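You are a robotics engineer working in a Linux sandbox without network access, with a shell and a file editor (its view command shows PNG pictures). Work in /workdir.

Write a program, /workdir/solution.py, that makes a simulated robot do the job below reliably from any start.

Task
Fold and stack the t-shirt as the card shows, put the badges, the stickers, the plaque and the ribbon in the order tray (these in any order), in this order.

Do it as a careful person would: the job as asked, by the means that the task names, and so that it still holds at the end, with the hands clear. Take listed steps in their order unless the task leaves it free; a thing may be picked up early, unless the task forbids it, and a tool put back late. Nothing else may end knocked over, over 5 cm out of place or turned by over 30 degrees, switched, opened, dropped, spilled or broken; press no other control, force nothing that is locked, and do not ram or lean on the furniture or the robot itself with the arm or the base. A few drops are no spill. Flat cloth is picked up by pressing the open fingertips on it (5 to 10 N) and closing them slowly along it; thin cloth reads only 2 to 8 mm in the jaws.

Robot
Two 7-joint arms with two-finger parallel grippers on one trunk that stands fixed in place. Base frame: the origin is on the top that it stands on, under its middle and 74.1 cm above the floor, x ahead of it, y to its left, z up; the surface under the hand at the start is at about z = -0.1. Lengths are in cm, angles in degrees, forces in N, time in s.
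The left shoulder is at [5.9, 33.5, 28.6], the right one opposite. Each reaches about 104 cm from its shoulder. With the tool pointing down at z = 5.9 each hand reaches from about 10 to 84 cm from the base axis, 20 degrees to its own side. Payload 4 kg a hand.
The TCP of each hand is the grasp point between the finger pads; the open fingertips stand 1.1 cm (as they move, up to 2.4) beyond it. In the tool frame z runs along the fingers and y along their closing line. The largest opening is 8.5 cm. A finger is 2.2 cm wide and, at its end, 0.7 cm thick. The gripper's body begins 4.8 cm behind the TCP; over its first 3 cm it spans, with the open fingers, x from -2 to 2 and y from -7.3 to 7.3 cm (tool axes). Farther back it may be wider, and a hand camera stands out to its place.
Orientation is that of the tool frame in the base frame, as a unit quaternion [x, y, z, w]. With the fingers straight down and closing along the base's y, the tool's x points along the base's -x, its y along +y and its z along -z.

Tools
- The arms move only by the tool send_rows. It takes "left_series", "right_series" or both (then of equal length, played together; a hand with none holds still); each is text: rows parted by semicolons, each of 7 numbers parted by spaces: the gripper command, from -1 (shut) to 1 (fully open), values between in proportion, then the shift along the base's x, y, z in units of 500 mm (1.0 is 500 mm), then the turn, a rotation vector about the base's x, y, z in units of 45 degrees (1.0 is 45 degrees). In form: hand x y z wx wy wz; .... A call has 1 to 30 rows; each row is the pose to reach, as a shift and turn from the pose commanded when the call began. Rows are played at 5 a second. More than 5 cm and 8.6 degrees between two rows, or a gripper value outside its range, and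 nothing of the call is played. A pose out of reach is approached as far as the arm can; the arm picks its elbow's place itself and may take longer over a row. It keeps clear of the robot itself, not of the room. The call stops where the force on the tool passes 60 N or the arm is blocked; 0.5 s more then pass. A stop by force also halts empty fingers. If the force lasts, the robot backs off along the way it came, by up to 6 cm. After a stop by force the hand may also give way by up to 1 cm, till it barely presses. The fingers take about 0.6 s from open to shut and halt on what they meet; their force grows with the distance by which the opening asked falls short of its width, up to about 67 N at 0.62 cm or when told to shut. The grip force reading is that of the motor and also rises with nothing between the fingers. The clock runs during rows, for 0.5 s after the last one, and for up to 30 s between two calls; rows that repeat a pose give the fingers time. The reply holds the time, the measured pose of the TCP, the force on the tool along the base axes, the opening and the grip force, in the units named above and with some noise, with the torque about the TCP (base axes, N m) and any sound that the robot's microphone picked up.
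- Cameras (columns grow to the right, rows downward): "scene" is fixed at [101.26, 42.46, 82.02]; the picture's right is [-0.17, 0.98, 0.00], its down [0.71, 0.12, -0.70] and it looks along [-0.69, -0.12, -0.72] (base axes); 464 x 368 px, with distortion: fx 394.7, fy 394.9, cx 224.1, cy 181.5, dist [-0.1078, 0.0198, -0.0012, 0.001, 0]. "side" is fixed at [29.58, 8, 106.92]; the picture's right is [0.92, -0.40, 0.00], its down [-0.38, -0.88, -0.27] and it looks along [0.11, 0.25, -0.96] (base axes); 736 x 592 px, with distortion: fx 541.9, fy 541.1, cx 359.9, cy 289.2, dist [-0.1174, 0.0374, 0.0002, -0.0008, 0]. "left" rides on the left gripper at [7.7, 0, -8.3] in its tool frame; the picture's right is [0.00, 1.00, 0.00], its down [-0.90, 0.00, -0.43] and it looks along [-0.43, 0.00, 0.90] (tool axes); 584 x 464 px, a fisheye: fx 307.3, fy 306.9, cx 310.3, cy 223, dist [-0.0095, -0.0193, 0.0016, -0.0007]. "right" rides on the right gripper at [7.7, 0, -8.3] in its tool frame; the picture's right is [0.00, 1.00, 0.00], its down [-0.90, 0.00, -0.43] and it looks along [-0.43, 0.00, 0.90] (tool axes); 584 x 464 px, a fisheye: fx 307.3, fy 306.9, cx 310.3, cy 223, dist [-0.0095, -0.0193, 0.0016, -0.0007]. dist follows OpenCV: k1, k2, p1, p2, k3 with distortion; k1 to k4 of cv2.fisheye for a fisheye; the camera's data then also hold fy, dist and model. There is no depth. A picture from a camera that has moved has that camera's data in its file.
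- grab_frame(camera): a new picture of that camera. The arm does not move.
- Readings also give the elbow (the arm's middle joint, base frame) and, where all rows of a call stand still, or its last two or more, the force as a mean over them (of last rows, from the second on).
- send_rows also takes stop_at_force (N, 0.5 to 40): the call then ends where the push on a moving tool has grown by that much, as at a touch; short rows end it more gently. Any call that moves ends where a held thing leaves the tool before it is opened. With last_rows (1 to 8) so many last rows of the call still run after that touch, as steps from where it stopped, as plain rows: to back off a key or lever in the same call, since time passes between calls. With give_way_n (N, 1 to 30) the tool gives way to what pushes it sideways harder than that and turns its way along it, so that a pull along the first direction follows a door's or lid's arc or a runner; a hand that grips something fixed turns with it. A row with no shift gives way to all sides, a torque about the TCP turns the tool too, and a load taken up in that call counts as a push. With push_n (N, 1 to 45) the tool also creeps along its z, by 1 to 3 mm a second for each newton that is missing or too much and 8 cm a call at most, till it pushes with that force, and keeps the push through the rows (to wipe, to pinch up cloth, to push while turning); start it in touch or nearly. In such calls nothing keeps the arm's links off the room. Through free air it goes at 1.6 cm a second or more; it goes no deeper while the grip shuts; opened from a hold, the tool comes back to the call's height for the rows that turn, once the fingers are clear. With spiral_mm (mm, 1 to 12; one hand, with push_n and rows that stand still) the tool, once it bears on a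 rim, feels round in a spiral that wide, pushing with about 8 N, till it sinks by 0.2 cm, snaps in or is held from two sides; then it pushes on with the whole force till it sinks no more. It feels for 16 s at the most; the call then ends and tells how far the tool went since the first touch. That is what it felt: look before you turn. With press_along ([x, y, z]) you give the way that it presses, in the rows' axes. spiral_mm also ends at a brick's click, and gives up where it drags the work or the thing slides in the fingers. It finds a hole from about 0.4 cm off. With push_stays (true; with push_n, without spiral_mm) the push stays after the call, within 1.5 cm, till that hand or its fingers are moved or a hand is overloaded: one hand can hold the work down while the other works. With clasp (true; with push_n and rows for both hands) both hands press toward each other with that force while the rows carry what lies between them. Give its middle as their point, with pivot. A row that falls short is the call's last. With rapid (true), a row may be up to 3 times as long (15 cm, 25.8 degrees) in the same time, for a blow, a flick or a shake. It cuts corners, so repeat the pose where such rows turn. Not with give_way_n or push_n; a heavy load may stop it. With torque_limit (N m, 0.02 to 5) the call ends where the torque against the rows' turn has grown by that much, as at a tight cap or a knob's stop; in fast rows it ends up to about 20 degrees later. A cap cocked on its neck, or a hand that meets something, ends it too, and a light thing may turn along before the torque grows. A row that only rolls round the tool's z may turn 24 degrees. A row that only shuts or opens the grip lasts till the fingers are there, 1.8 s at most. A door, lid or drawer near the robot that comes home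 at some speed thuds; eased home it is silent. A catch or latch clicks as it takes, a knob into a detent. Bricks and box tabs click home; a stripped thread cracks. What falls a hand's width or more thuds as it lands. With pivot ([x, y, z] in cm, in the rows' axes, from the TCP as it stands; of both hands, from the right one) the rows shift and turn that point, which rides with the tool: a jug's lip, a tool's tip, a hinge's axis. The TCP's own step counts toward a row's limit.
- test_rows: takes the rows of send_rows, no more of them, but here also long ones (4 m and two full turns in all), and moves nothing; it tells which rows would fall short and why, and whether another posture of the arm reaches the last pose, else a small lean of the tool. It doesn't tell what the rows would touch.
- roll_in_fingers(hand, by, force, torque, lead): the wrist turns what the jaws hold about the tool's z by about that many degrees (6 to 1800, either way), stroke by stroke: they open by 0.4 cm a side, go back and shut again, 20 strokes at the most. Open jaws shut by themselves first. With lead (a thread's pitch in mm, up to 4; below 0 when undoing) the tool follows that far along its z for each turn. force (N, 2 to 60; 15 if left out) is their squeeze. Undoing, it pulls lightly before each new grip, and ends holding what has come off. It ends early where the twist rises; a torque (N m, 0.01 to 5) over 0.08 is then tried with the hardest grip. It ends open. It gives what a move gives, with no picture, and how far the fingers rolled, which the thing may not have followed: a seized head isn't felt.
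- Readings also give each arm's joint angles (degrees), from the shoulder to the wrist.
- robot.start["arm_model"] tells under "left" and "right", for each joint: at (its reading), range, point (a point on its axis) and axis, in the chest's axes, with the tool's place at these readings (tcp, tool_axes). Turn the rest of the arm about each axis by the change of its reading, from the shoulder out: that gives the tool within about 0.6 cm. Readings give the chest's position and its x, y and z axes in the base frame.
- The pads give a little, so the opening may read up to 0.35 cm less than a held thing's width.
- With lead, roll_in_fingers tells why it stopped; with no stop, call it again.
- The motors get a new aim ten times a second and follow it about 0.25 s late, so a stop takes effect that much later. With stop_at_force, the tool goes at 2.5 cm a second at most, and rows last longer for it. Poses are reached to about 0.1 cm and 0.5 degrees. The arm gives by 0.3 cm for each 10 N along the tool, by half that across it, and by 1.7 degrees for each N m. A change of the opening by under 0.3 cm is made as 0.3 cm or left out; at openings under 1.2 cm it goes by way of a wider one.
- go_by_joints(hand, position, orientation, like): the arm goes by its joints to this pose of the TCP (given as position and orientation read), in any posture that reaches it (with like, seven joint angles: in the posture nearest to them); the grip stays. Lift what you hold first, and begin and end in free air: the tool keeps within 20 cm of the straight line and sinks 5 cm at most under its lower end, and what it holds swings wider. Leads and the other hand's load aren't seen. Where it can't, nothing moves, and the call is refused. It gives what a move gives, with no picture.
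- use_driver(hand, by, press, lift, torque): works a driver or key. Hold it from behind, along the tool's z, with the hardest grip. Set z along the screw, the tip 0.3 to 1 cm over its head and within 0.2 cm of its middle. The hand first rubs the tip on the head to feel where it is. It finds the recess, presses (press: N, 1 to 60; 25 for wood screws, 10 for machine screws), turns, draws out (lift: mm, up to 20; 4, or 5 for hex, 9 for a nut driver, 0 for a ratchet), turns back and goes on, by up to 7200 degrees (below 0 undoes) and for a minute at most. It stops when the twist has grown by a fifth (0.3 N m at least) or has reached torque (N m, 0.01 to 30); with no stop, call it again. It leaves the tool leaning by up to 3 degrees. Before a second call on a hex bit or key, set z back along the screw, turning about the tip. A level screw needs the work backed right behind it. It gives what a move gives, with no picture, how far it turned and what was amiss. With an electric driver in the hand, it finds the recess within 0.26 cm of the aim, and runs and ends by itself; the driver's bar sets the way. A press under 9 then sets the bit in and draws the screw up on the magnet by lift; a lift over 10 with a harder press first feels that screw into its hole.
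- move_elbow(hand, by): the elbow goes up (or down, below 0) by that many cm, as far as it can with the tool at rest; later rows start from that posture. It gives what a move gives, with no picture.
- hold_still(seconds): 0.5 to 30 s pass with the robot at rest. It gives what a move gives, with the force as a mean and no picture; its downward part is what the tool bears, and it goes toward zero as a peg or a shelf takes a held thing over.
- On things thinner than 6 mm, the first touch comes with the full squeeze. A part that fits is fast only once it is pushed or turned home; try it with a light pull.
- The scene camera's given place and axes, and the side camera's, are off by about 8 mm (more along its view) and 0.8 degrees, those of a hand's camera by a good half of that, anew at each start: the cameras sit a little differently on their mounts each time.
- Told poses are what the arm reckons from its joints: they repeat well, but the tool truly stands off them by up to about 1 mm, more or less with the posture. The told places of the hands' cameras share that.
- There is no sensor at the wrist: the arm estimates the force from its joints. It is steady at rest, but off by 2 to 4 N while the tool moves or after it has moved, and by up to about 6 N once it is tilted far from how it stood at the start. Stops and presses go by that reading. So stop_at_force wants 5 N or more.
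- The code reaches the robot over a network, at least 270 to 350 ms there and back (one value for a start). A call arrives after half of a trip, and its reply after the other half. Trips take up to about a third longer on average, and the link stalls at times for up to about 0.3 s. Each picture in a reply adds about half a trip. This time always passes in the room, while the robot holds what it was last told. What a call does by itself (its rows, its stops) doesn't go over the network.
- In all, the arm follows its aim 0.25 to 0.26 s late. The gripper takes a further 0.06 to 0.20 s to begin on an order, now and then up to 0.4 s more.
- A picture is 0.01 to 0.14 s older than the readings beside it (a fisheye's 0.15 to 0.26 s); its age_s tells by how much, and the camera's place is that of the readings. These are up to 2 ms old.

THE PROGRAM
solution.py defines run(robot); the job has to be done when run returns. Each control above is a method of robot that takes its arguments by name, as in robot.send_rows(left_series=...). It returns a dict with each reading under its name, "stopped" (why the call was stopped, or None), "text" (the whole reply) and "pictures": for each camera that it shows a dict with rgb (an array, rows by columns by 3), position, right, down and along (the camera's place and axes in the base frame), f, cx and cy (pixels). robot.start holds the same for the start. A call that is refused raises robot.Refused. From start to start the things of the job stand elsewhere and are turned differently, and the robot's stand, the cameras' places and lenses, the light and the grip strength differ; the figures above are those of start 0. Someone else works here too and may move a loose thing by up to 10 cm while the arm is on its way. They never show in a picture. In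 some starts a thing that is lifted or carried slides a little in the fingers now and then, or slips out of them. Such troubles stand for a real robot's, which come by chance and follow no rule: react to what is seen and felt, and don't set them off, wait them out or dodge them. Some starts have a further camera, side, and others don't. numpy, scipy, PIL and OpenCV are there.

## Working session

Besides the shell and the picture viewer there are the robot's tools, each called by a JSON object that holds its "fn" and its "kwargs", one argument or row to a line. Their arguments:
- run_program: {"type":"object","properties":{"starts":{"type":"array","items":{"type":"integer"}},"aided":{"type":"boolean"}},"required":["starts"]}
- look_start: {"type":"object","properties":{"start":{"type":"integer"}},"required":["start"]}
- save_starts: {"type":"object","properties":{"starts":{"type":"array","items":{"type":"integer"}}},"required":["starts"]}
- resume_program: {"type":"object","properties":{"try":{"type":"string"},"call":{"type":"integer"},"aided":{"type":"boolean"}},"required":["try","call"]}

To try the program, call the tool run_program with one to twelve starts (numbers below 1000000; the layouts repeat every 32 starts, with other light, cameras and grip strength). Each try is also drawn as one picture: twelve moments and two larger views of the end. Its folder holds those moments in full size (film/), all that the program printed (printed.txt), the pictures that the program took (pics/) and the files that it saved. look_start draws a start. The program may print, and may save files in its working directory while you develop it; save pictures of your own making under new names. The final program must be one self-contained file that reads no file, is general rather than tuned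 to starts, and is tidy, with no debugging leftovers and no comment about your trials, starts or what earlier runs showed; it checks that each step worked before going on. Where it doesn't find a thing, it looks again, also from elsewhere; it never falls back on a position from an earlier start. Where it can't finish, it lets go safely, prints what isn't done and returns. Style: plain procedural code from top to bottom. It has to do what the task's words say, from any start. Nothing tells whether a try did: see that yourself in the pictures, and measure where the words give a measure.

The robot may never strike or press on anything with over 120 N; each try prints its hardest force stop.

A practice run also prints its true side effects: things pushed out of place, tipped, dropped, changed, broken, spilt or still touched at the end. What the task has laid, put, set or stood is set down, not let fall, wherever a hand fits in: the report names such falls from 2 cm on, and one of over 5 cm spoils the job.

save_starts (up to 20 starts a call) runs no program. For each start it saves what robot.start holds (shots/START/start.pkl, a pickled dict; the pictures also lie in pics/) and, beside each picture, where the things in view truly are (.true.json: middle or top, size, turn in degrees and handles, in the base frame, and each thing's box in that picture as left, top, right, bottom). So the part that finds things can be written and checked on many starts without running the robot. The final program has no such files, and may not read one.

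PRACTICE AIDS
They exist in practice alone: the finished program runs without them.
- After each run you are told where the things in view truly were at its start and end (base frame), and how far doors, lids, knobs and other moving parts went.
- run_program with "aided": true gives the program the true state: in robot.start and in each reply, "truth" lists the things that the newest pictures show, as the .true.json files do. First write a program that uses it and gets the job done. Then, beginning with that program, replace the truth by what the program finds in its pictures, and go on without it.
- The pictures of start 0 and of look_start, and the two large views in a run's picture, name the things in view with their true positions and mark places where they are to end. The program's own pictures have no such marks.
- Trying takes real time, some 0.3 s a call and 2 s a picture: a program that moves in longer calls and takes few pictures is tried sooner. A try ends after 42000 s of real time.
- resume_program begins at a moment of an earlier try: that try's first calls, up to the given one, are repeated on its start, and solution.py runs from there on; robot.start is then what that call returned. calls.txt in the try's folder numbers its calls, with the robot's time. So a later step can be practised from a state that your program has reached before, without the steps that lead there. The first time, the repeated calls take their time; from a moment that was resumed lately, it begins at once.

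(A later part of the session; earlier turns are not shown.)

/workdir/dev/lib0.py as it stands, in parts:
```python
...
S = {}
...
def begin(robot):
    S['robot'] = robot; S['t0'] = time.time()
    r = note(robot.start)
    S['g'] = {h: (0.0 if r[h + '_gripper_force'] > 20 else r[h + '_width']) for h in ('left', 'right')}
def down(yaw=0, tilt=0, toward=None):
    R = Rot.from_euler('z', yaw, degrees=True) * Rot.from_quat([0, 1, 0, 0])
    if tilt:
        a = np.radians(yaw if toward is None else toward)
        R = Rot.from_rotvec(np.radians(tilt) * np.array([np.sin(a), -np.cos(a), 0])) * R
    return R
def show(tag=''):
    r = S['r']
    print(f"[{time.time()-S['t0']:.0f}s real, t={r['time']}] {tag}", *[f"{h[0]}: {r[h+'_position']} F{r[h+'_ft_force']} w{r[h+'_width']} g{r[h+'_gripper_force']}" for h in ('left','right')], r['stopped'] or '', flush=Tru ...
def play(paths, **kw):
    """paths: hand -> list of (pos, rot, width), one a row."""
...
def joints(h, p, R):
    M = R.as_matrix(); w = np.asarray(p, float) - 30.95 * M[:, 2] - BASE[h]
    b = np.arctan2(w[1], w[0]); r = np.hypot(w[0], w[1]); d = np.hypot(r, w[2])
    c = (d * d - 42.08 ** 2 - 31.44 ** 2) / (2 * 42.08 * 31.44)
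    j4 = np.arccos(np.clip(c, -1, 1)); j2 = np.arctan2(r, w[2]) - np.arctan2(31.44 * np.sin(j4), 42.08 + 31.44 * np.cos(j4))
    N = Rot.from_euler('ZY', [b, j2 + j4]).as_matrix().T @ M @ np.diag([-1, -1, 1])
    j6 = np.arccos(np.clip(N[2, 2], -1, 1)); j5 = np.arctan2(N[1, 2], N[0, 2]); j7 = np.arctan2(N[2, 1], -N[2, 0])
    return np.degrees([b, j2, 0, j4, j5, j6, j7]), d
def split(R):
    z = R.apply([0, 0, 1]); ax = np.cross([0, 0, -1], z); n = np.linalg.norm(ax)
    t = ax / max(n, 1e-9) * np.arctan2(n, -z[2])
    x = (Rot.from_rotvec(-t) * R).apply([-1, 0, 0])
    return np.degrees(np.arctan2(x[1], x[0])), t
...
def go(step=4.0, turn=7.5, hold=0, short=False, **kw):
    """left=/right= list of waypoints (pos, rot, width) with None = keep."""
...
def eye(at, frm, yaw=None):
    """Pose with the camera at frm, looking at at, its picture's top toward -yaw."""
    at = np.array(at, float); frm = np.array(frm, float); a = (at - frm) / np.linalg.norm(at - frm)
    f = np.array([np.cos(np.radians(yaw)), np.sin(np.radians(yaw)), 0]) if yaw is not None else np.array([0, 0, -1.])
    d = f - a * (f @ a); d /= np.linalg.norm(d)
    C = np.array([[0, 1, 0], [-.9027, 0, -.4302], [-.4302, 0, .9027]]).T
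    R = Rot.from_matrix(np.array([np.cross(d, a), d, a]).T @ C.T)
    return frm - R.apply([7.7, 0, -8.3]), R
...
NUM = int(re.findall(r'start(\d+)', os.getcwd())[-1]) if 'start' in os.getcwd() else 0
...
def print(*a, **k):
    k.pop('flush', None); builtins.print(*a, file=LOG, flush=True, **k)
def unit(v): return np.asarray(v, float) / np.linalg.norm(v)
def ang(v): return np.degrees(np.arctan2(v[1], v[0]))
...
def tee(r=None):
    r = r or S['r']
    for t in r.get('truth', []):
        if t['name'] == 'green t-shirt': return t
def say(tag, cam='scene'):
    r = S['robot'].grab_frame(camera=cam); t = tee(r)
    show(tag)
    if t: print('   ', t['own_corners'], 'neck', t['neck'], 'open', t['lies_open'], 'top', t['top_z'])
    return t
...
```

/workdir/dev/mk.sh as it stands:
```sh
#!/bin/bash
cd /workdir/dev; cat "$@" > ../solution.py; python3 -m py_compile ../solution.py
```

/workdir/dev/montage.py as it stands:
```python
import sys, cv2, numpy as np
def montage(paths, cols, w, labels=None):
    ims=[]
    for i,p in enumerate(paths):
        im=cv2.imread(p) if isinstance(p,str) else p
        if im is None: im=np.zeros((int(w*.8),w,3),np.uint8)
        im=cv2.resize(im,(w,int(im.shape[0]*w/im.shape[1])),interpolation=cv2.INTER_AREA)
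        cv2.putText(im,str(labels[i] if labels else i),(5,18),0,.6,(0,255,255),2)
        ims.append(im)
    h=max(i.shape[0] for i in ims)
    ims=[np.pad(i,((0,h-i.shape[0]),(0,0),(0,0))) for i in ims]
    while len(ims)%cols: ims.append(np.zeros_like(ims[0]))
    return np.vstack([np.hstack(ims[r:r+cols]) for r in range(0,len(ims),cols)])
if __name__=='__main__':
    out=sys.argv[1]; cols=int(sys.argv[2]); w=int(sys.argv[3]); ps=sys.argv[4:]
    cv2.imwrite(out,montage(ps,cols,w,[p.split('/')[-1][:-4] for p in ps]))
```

{"fn": "run_program", "kwargs": {
  "starts": [1,33,65,97,129,161],
  "aided": true
}}

```text
start 1: the program ran to its end; ended at 46 s after 13 calls; force stops 0; side effects: tee is still touched; picture: runs/006_start1/film.png
truly, at the start (base frame, cm): green t-shirt middle [29.1, -14.9, 3.2], its own corners (two of the hem, then the upper outer ends) [[26.0, -22.2, 0.1], [28.5, -15.4, 0.1], [40.1, -14.8, 0.1], [19.8, -16.5, 0.1]], the middle of its top edge [34.8, -8.4, 0.5], 21% lying open; badges middle [42.7, -36.7, 1.5], turned 37.0 degrees; order tray top [61.4, -33.7, 0.4], turned -43.0 degrees; stickers middle [48.5, -40.5, 1.7], turned -39.0 degrees; plaque middle [52.6, -46.8, 1.1], turned 67.0 degrees; ribbon middle [59.6, -53.2, 1.3], turned -172.0 degrees; folded green t-shirt middle [33.5, -53.8, 3.0]; folded green t-shirt middle [33.3, -53.0, 1.0]; order tray middle [61.4, -33.7, 1.5], turned -43.0 degrees
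truly, at the end (base frame, cm): green t-shirt middle [26.5, -10.5, 35.9], its own corners (two of the hem, then the upper outer ends) [[16.0, -2.1, 17.6], [35.7, -22.8, 18.6], [41.3, -27.8, 43.1], [14.2, 2.7, 42.7]], the middle of its top edge [26.7, -9.9, 33.1], 13% lying open; badges middle [42.7, -36.7, 1.5], turned 37.0 degrees; order tray top [61.4, -33.7, 0.4], turned -43.0 degrees; stickers middle [48.5, -40.5, 1.7], turned -39.0 degrees; plaque middle [52.6, -46.8, 1.1], turned 67.0 degrees; ribbon middle [59.6, -53.2, 1.3], turned -172.0 degrees

start 33: the program ran to its end; ended at 31 s after 13 calls; force stops 0; side effects: tee is still touched; picture: runs/006_start33/film.png
truly, at the start (base frame, cm): green t-shirt middle [29.1, -14.9, 3.2], its own corners (two of the hem, then the upper outer ends) [[26.0, -22.2, 0.1], [28.5, -15.4, 0.1], [40.1, -14.8, 0.1], [19.8, -16.5, 0.1]], the middle of its top edge [34.8, -8.4, 0.5], 21% lying open; badges middle [42.7, -36.7, 1.5], turned 37.0 degrees; order tray top [61.4, -33.7, 0.4], turned -43.0 degrees; stickers middle [48.5, -40.5, 1.7], turned -39.0 degrees; plaque middle [52.6, -46.8, 1.1], turned 67.0 degrees; ribbon middle [59.6, -53.2, 1.3], turned -172.0 degrees; folded green t-shirt middle [33.5, -53.8, 3.0]; folded green t-shirt middle [33.3, -53.0, 1.0]; order tray middle [61.4, -33.7, 1.5], turned -43.0 degrees
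truly, at the end (base frame, cm): green t-shirt middle [26.1, -10.6, 35.7], its own corners (two of the hem, then the upper outer ends) [[15.4, -1.9, 16.9], [34.3, -23.3, 17.5], [40.3, -27.2, 43.1], [15.1, 2.5, 42.6]], the middle of its top edge [27.2, -10.2, 34.8], 17% lying open; badges middle [42.7, -36.7, 1.5], turned 37.0 degrees; order tray top [61.4, -33.7, 0.4], turned -43.0 degrees; stickers middle [48.5, -40.5, 1.7], turned -39.0 degrees; plaque middle [52.6, -46.8, 1.1], turned 67.0 degrees; ribbon middle [59.6, -53.2, 1.3], turned -172.0 degrees

start 65: the program ran to its end; ended at 33 s after 13 calls; force stops 0; side effects: tee is still touched; picture: runs/006_start65/film.png
truly, at the start (base frame, cm): green t-shirt middle [29.1, -14.9, 3.2], its own corners (two of the hem, then the upper outer ends) [[26.0, -22.2, 0.1], [28.5, -15.4, 0.1], [40.1, -14.8, 0.1], [19.8, -16.5, 0.1]], the middle of its top edge [34.8, -8.4, 0.5], 21% lying open; badges middle [42.7, -36.7, 1.5], turned 37.0 degrees; order tray top [61.4, -33.7, 0.4], turned -43.0 degrees; stickers middle [48.5, -40.5, 1.7], turned -39.0 degrees; plaque middle [52.6, -46.8, 1.1], turned 67.0 degrees; ribbon middle [59.6, -53.2, 1.3], turned -172.0 degrees; folded green t-shirt middle [33.5, -53.8, 3.0]; folded green t-shirt middle [33.3, -53.0, 1.0]; order tray middle [61.4, -33.7, 1.5], turned -43.0 degrees
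truly, at the end (base frame, cm): green t-shirt middle [26.2, -10.4, 35.8], its own corners (two of the hem, then the upper outer ends) [[16.2, -1.5, 18.1], [34.7, -22.8, 18.6], [40.8, -27.2, 44.1], [14.9, 2.7, 43.1]], the middle of its top edge [26.6, -10.2, 32.6], 15% lying open; badges middle [42.7, -36.7, 1.5], turned 37.0 degrees; order tray top [61.4, -33.7, 0.4], turned -43.0 degrees; stickers middle [48.5, -40.5, 1.7], turned -39.0 degrees; plaque middle [52.6, -46.8, 1.1], turned 67.0 degrees; ribbon middle [59.6, -53.2, 1.3], turned -172.0 degrees

start 97: the program ran to its end; ended at 30 s after 13 calls; force stops 0; side effects: tee is still touched; picture: runs/006_start97/film.png
truly, at the start (base frame, cm): green t-shirt middle [29.1, -14.9, 3.2], its own corners (two of the hem, then the upper outer ends) [[26.0, -22.2, 0.1], [28.5, -15.4, 0.1], [40.1, -14.8, 0.1], [19.8, -16.5, 0.1]], the middle of its top edge [34.8, -8.4, 0.5], 21% lying open; badges middle [42.7, -36.7, 1.5], turned 37.0 degrees; order tray top [61.4, -33.7, 0.4], turned -43.0 degrees; stickers middle [48.5, -40.5, 1.7], turned -39.0 degrees; plaque middle [52.6, -46.8, 1.1], turned 67.0 degrees; ribbon middle [59.6, -53.2, 1.3], turned -172.0 degrees; folded green t-shirt middle [33.5, -53.8, 3.0]; folded green t-shirt middle [33.3, -53.0, 1.0]
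truly, at the end (base frame, cm): green t-shirt middle [25.9, -10.5, 35.7], its own corners (two of the hem, then the upper outer ends) [[15.2, -1.4, 17.4], [35.3, -22.3, 17.2], [40.3, -26.9, 44.0], [14.1, 4.1, 41.5]], the middle of its top edge [28.0, -10.0, 34.6], 20% lying open; badges middle [42.7, -36.7, 1.5], turned 37.0 degrees; order tray top [61.4, -33.7, 0.4], turned -43.0 degrees; stickers middle [48.5, -40.5, 1.7], turned -39.0 degrees; plaque middle [52.6, -46.8, 1.1], turned 67.0 degrees; ribbon middle [59.6, -53.2, 1.3], turned -172.0 degrees

start 129: the program ran to its end; ended at 37 s after 13 calls; force stops 0; side effects: tee is still touched; picture: runs/006_start129/film.png
truly, at the start (base frame, cm): green t-shirt middle [29.1, -14.9, 3.2], its own corners (two of the hem, then the upper outer ends) [[26.0, -22.2, 0.1], [28.5, -15.4, 0.1], [40.1, -14.8, 0.1], [19.8, -16.5, 0.1]], the middle of its top edge [34.8, -8.4, 0.5], 21% lying open; badges middle [42.7, -36.7, 1.5], turned 37.0 degrees; order tray top [61.4, -33.7, 0.4], turned -43.0 degrees; stickers middle [48.5, -40.5, 1.7], turned -39.0 degrees; plaque middle [52.6, -46.8, 1.1], turned 67.0 degrees; ribbon middle [59.6, -53.2, 1.3], turned -172.0 degrees; folded green t-shirt middle [33.5, -53.8, 3.0]; folded green t-shirt middle [33.3, -53.0, 1.0]; order tray middle [61.4, -33.7, 1.5], turned -43.0 degrees
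truly, at the end (base frame, cm): green t-shirt middle [26.3, -9.6, 34.6], its own corners (two of the hem, then the upper outer ends) [[14.5, 0.7, 17.4], [35.2, -21.5, 16.5], [40.3, -26.3, 44.4], [15.4, 2.6, 43.6]], the middle of its top edge [27.3, -9.6, 31.8], 14% lying open; badges middle [42.7, -36.7, 1.5], turned 37.0 degrees; order tray top [61.4, -33.7, 0.4], turned -43.0 degrees; stickers middle [48.5, -40.5, 1.7], turned -39.0 degrees; plaque middle [52.6, -46.8, 1.1], turned 67.0 degrees; ribbon middle [59.6, -53.2, 1.3], turned -172.0 degrees

start 161: the program ran to its end; ended at 31 s after 13 calls; force stops 0; side effects: tee is still touched; picture: runs/006_start161/film.png
truly, at the start (base frame, cm): green t-shirt middle [29.1, -14.9, 3.2], its own corners (two of the hem, then the upper outer ends) [[26.0, -22.2, 0.1], [28.5, -15.4, 0.1], [40.1, -14.8, 0.1], [19.8, -16.5, 0.1]], the middle of its top edge [34.8, -8.4, 0.5], 21% lying open; badges middle [42.7, -36.7, 1.5], turned 37.0 degrees; order tray top [61.4, -33.7, 0.4], turned -43.0 degrees; stickers middle [48.5, -40.5, 1.7], turned -39.0 degrees; plaque middle [52.6, -46.8, 1.1], turned 67.0 degrees; ribbon middle [59.6, -53.2, 1.3], turned -172.0 degrees; folded green t-shirt middle [33.5, -53.8, 3.0]; folded green t-shirt middle [33.3, -53.0, 1.0]; order tray middle [61.4, -33.7, 1.5], turned -43.0 degrees
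truly, at the end (base frame, cm): green t-shirt middle [25.3, -10.2, 35.1], its own corners (two of the hem, then the upper outer ends) [[14.2, -0.1, 17.7], [33.8, -21.0, 15.4], [40.4, -25.6, 43.1], [15.5, 2.6, 42.9]], the middle of its top edge [27.3, -10.2, 34.2], 20% lying open; badges middle [42.7, -36.7, 1.5], turned 37.0 degrees; order tray top [61.4, -33.7, 0.4], turned -43.0 degrees; stickers middle [48.5, -40.5, 1.7], turned -39.0 degrees; plaque middle [52.6, -46.8, 1.1], turned 67.0 degrees; ribbon middle [59.6, -53.2, 1.3], turned -172.0 degrees
```

```bash
cd /workdir; for d in runs/006*; do echo $d; tail -4 $d/log.txt; done; cat runs/006_start1/log.txt; ls runs/006_start1/pics/*.png
```

```text
runs/006_start1
[17s real, t=11.6] down l: [20.81, -16.48, 3.2] F[-0.4, -0.1, 1.5] w4.03 g0.0 r: [38.4, -13.99, 3.22] F[-0.3, -1.3, 2.3] w3.97 g0.0 
[850s real, t=38.7] pinch l: [20.84, -16.62, 2.93] F[-0.8, 0.3, 7.0] w0.43 g88.0 r: [38.42, -13.91, 2.59] F[0.9, -1.5, 6.7] w0.53 g14.0 
[975s real, t=44.1] up l: [15.52, 2.49, 45.63] F[0.8, -2.5, 0.2] w0.43 g87.5 r: [40.37, -26.34, 45.69] F[-1.5, 0.8, 1.4] w0.47 g11.5 
    [[16.1, -2.0, 17.6], [35.4, -22.9, 18.6], [41.3, -27.8, 43.1], [14.2, 2.7, 42.7]] neck [26.9, -9.8, 33.1] open 0.14 top 45.3
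runs/006_start129
[16s real, t=11.5] down l: [19.79, -16.49, 3.11] F[0.3, 0.4, 0.7] w4.0 g0.0 r: [40.1, -14.83, 3.15] F[1.7, -1.6, 2.8] w3.96 g0.1 
[541s real, t=29.4] pinch l: [19.89, -16.72, 2.85] F[-0.5, 0.4, 7.7] w0.81 g8.9 r: [40.17, -14.74, 2.7] F[1.5, 0.1, 7.1] w0.33 g58.0 
[711s real, t=34.6] up l: [15.48, 2.57, 45.57] F[-0.6, -0.4, 0.3] w0.78 g7.9 r: [40.36, -26.44, 45.9] F[1.5, 0.3, -0.4] w0.33 g57.7 
    [[14.9, 1.0, 17.3], [34.6, -21.9, 16.5], [40.3, -26.3, 44.4], [15.4, 2.6, 43.6]] neck [27.2, -9.7, 31.8] open 0.14 top 45.2
runs/006_start161
[37s real, t=14.7] down l: [19.84, -16.46, 3.19] F[-0.7, 0.6, 1.8] w4.0 g0.1 r: [40.15, -14.68, 3.25] F[-0.9, -2.2, -0.2] w4.04 g0.1 
[321s real, t=24.1] pinch l: [20.01, -16.56, 2.81] F[1.4, 3.3, 7.7] w0.6 g22.4 r: [40.14, -14.62, 2.64] F[-1.4, -1.6, 7.5] w0.24 g89.8 
[492s real, t=29.4] up l: [15.37, 2.43, 45.65] F[2.5, -1.3, -1.1] w0.44 g90.2 r: [40.37, -26.41, 45.65] F[0.0, 1.3, -2.5] w0.24 g89.8 
    [[14.3, 0.0, 17.7], [33.4, -21.4, 15.4], [40.4, -25.6, 43.1], [15.5, 2.6, 42.9]] neck [27.3, -10.2, 34.2] open 0.2 top 45.3
runs/006_start33
[39s real, t=14.7] down l: [20.84, -16.47, 3.25] F[-0.9, 0.5, 1.3] w4.03 g0.0 r: [38.27, -13.83, 3.31] F[-1.1, -1.0, 1.7] w3.96 g0.0 
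[339s real, t=24.2] pinch l: [20.96, -16.61, 2.92] F[1.2, 0.6, 6.9] w0.65 g5.8 r: [38.32, -13.78, 2.79] F[-1.7, -1.0, 7.8] w0.68 g6.7 
[532s real, t=29.3] up l: [15.46, 2.4, 45.7] F[3.4, -4.8, 0.3] w0.4 g52.5 r: [40.23, -26.22, 45.87] F[-3.6, 3.5, 0.4] w0.4 g52.3 
    [[15.2, -2.1, 16.9], [34.2, -23.4, 17.5], [40.3, -27.2, 43.1], [15.1, 2.5, 42.6]] neck [27.2, -10.2, 34.8] open 0.18 top 45.4
runs/006_start65
[18s real, t=12.1] down l: [20.3, -16.45, 3.2] F[1.8, 0.6, -0.1] w4.07 g0.0 r: [39.22, -14.34, 3.23] F[-0.7, 1.3, 0.6] w4.0 g0.0 
[458s real, t=24.7] pinch l: [20.38, -16.63, 2.94] F[1.7, -1.6, 6.8] w0.64 g16.0 r: [39.29, -14.21, 2.64] F[-1.3, 1.7, 7.0] w0.56 g16.0 
[667s real, t=30.7] up l: [15.48, 2.41, 45.42] F[1.3, -1.4, -0.1] w0.64 g14.8 r: [40.35, -26.46, 45.72] F[-1.8, 3.1, 0.0] w0.52 g15.1 
    [[16.4, -1.3, 18.0], [34.6, -22.9, 18.6], [40.8, -27.2, 44.1], [14.9, 2.7, 43.1]] neck [26.6, -10.2, 32.6] open 0.14 top 45.5
runs/006_start97
[26s real, t=14.4] down l: [20.36, -16.47, 3.25] F[0.8, -0.5, 1.4] w4.05 g0.1 r: [39.29, -14.32, 3.2] F[-1.1, 0.1, -0.6] w4.05 g0.1 
[261s real, t=22.8] pinch l: [20.54, -16.63, 2.88] F[1.8, 0.1, 6.6] w0.32 g83.5 r: [39.28, -14.31, 2.8] F[-1.9, -0.1, 6.5] w0.32 g84.2 
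[446s real, t=28.0] up l: [15.47, 2.46, 45.64] F[3.3, -3.0, -1.4] w0.32 g84.0 r: [40.31, -26.34, 45.75] F[-2.2, 2.7, -1.0] w0.32 g83.9 
    [[15.3, -1.3, 17.4], [35.1, -22.5, 17.2], [40.3, -26.9, 44.0], [14.1, 4.1, 41.5]] neck [28.0, -10.0, 34.6] open 0.2 top 45.8
[6s real, t=8.6] over l: [20.79, -16.56, 17.21] F[-0.5, -0.5, 0.3] w4.03 g0.0 r: [38.3, -13.94, 17.21] F[1.1, -2.9, 1.5] w3.97 g0.2 
[67.4, 35.6, -9.7, 82.9, 6.3, 62.3, 111.6] [24.9, 19.1, -7.0, 111.1, 3.0, 50.1, -33.7]
[17s real, t=11.6] down l: [20.81, -16.48, 3.2] F[-0.4, -0.1, 1.5] w4.03 g0.0 r: [38.4, -13.99, 3.22] F[-0.3, -1.3, 2.3] w3.97 g0.0 
[850s real, t=38.7] pinch l: [20.84, -16.62, 2.93] F[-0.8, 0.3, 7.0] w0.43 g88.0 r: [38.42, -13.91, 2.59] F[0.9, -1.5, 6.7] w0.53 g14.0 
[975s real, t=44.1] up l: [15.52, 2.49, 45.63] F[0.8, -2.5, 0.2] w0.43 g87.5 r: [40.37, -26.34, 45.69] F[-1.5, 0.8, 1.4] w0.47 g11.5 
    [[16.1, -2.0, 17.6], [35.4, -22.9, 18.6], [41.3, -27.8, 43.1], [14.2, 2.7, 42.7]] neck [26.9, -9.8, 33.1] open 0.14 top 45.3
runs/006_start1/pics/000_left.png
runs/006_start1/pics/000_right.png
runs/006_start1/pics/000_scene.png
runs/006_start1/pics/000_side.png
runs/006_start1/pics/004_left.png
runs/006_start1/pics/005_right.png
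runs/006_start1/pics/009_left.png
runs/006_start1/pics/010_right.png
runs/006_start1/pics/013_scene.png
runs/006_start1/pics/014_side.png
runs/006_start1/pics/015_left.png
runs/006_start1/pics/016_right.png
```

```bash
cd /workdir/dev; python3 montage.py a.png 3 600 ../runs/006_start{1,33,65,97,129,161}/pics/*_side.png 2>/dev/null; python3 - <<'E'
from montage import *
import glob
ims=[];L=[]
for s in (1,97,129):
    fs=sorted(glob.glob(f'../runs/006_start{s}/pics/*.png'))
    for f in fs[-4:-1]: ims.append(f); L.append(f'{s} '+f.split('/')[-1])
cv2.imwrite('a.png',montage(ims,3,600,L))
E
```

```text
(no output)
```

View /workdir/dev/a.png

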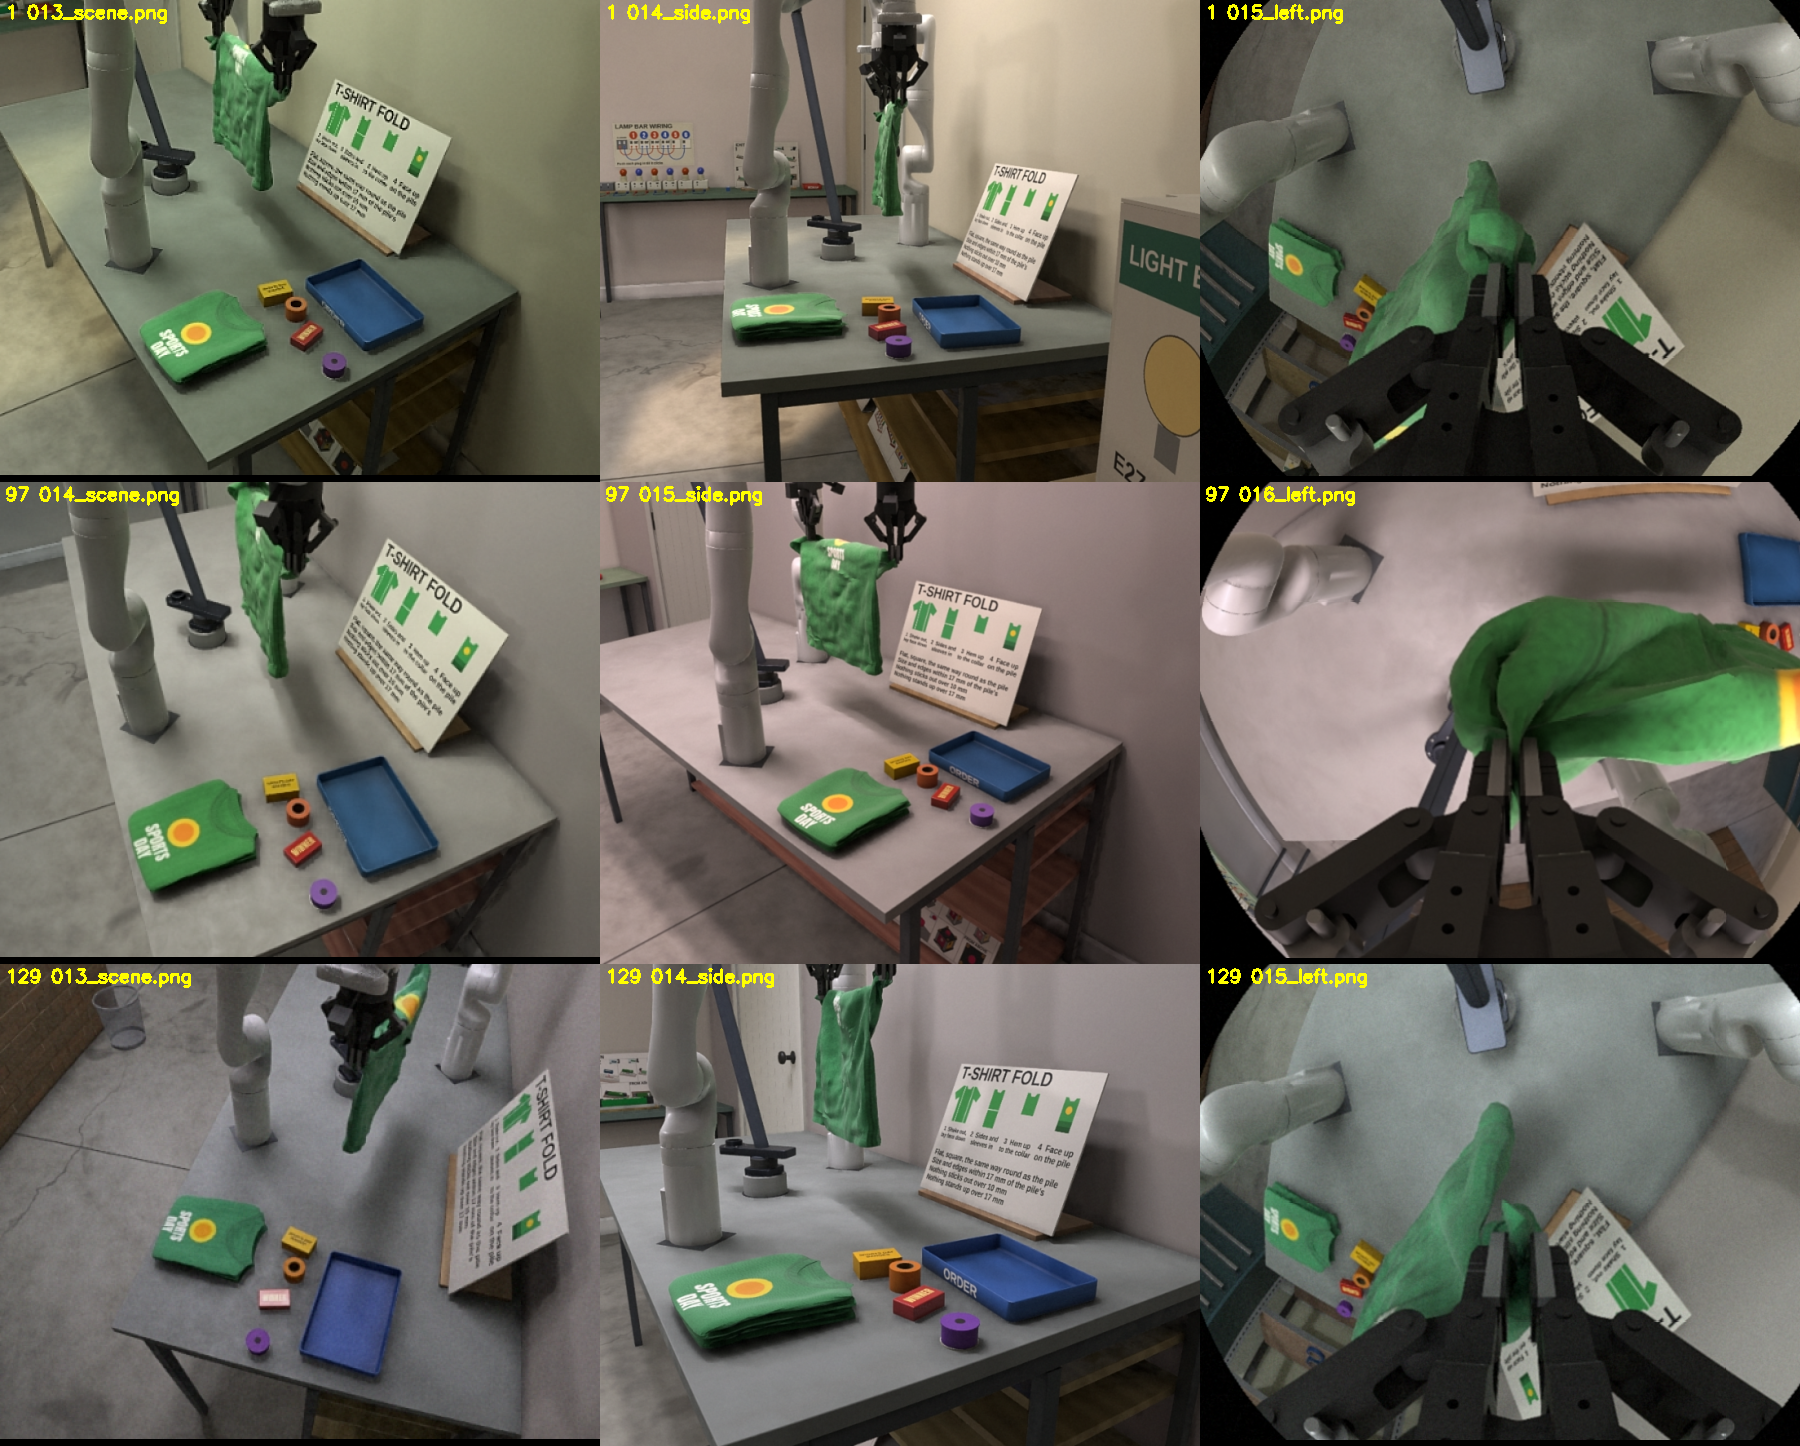

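```bash
cd /workdir/dev; cat >> lib0.py <<'E'
def tiltpose(tip, yaw, ty=0, tx=0):
    R = down(yaw) * Rot.from_euler('yx', [ty, tx], degrees=True)
    lift = 1.1 * abs(np.sin(np.radians(ty)))
    return np.array(tip, float) + [0, 0, lift] - 2.4 * R.apply([0, 0, 1]), R
def feasible(h, p, R):
    q, d = joints(h, p, R)
    return 26 < d < 72 and q[5] < 114 and abs(q[6]) < 168
def choose(h, tips, closing, tol=0):
    """yaw and tilts for a run of tip places"""
    best = None
    for dev in sorted(range(-tol, tol + 1, 15), key=abs):
        for yaw in (closing + 90 + dev, closing - 90 + dev):
            cost = abs(dev) * .3; ps = []
            for tip in tips:
                for ty, tx in sorted([(a, b) for a in range(-40, 41, 5) for b in range(-20, 21, 5)], key=lambda v: abs(v[0]) + 3 * abs(v[1])):
                    p, R = tiltpose(tip, yaw, ty, tx)
                    if feasible(h, p, R): break
                else: cost += 1000
                cost += (abs(ty) + 3 * abs(tx)) / len(tips) * 2 + abs(joints(h, p, R)[0][6]) * .03 / len(tips); ps.append((p, R))
            if best is None or cost < best[0]: best = cost, yaw, ps
    print('choose', h, round(best[0], 1), round(best[1]))
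    return best[2]
def nip(poses, w, mode):
    """poses: hand -> pose with the shut tips on the table; the hands stand over them."""
    hs = list(poses)
    up = lambda h, dz: poses[h][0] + [0, 0, dz]
    if mode == 0:
        go(**{h: [(up(h, 1.5), poses[h][1], w), (up(h, -.15), None, w)] for h in hs}, step=3.5, hold=1, short=True); show('pressed')
        go(**{h: (None, None, 0) for h in hs})
    elif mode == 1:
        go(**{h: [(up(h, 1.5), poses[h][1], w), (up(h, -.2), None, w), (up(h, -.21), None, w)] + [(up(h, -.2 + .04 * k), None, w * (1 - k / 6)) for k in range(1, 5)] + [(up(h, 0), None, 0)] for h in hs}, step=3.5, hold=1, short=True)
    else:
        go(**{h: [(up(h, 1.5), poses[h][1], w), (up(h, .4), None, w)] for h in hs}, step=3.5, short=True)
        play({h: [(*S[h], w), (*S[h], 0)] for h in hs}, push_n=7)
    show('nipped')
def overhead(c, z=48):
    go(left=[(S['left'][0] * [1, 1, 0] + [0, 0, 22],), ([22, 16, 30], down(-120))], right=[(S['right'][0] * [1, 1, 0] + [0, 0, 22],), ([42, -45, 30], down(150))], step=4.8, turn=7.8)
    go(right=eye([c[0], c[1], 0], [c[0] + 3, c[1] - 3, z], 135), step=4.8, turn=7.8, hold=1)
E
cat > e4.py <<'E'
def run(robot):
    begin(robot)
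    k = NUM // 32
    T = {t['name']: t for t in robot.start['truth']}
    z0 = T['badges']['foot_top_z'][0]
    t = tee(); oc = np.array(t['own_corners'])
    A, B = oc[2], oc[3]
    mode = k % 3; w = [4, 4, 3, 5][k // 3]; span = [38, 36, 39, 34][k // 3]
    pa = A + unit([-1, .5, 0]) * 1; pb = B + unit([1, 0, 0]) * .5
    pa[2] = pb[2] = z0
    ya, yb = 90, -90
    PA, PB = tiltpose(pa, ya), tiltpose(pb, yb)
    up = np.array([0, 0, 14.])
    go(right=[([44, -45, 32], down(ya)), (PA[0] + up, down(ya), w)], left=[([25, 5, 35], down(yb)), (PB[0] + up, down(yb), w)], step=4.8)
    show('over')
    nip({'right': PA, 'left': PB}, w, mode)
    n = np.array([-.66, -.75, 0]); d = np.array([-.75, .66, 0]); F = np.array([48, -2, z0])
    Z = np.array([0, 0, 1.])
    m = lambda a, z: F + 8 * d + a * n + Z * z
    RL, RR = down(yb - 47), down(ya - 47)
    pts = [m(16, 36), m(3, 36), m(2, 30), m(32, 4), m(33, 3.2)]
    go(left=[(PB[0] + [0, 0, 15],)] + [(p + d * span / 2, RL) for p in pts[:2]], right=[(PA[0] + [0, 0, 15],)] + [(p - d * span / 2, RR) for p in pts[:2]], step=4, hold=1, short=True)
    say('up')
    go(left=[(p + d * span / 2, RL) for p in pts[2:]], right=[(p - d * span / 2, RR) for p in pts[2:]], step=3.5, short=True)
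    say('laid')
    go(left=(None, None, 3), right=(None, None, 3)); show('open')
    overhead(m(20, 0)); t = say('look', 'right')
    neck = np.array(t['neck']); oc = np.array(t['own_corners']); mid = (oc[2] + oc[3]) / 2
    depth = (mid - neck) @ n
    if k % 2 == 0:
        grips = {'left': neck + n * 1.5}
        go(right=([42, -45, 30], down(150)), step=4.8)
    else:
        grips = {'left': neck + n * 2 + d * 9, 'right': neck + n * 2 - d * 9}
    plan = {}
    for h, g in grips.items():
        g = np.array([g[0], g[1], z0]); r = (mid - g) @ n + 1
        plan[h] = choose(h, [g] + [g + n * r * (1 - np.cos(a)) + Z * (r * .7 * np.sin(a) + .8) for a in np.radians([35, 70, 105, 140, 180])], ang(n))
    go(**{h: (plan[h][0][0] + up, plan[h][0][1], w) for h in plan}, step=4.8); show('over')
    nip({h: plan[h][0] for h in plan}, w, mode)
    go(**{h: plan[h][1:] for h in plan}, step=3, short=True); say('flipped')
    go(**{h: (None, None, 3) for h in plan})
    overhead(m(20, 0)); t = say('look', 'right')
E
./mk.sh lib0.py e4.py
```

```text
(no output)
```

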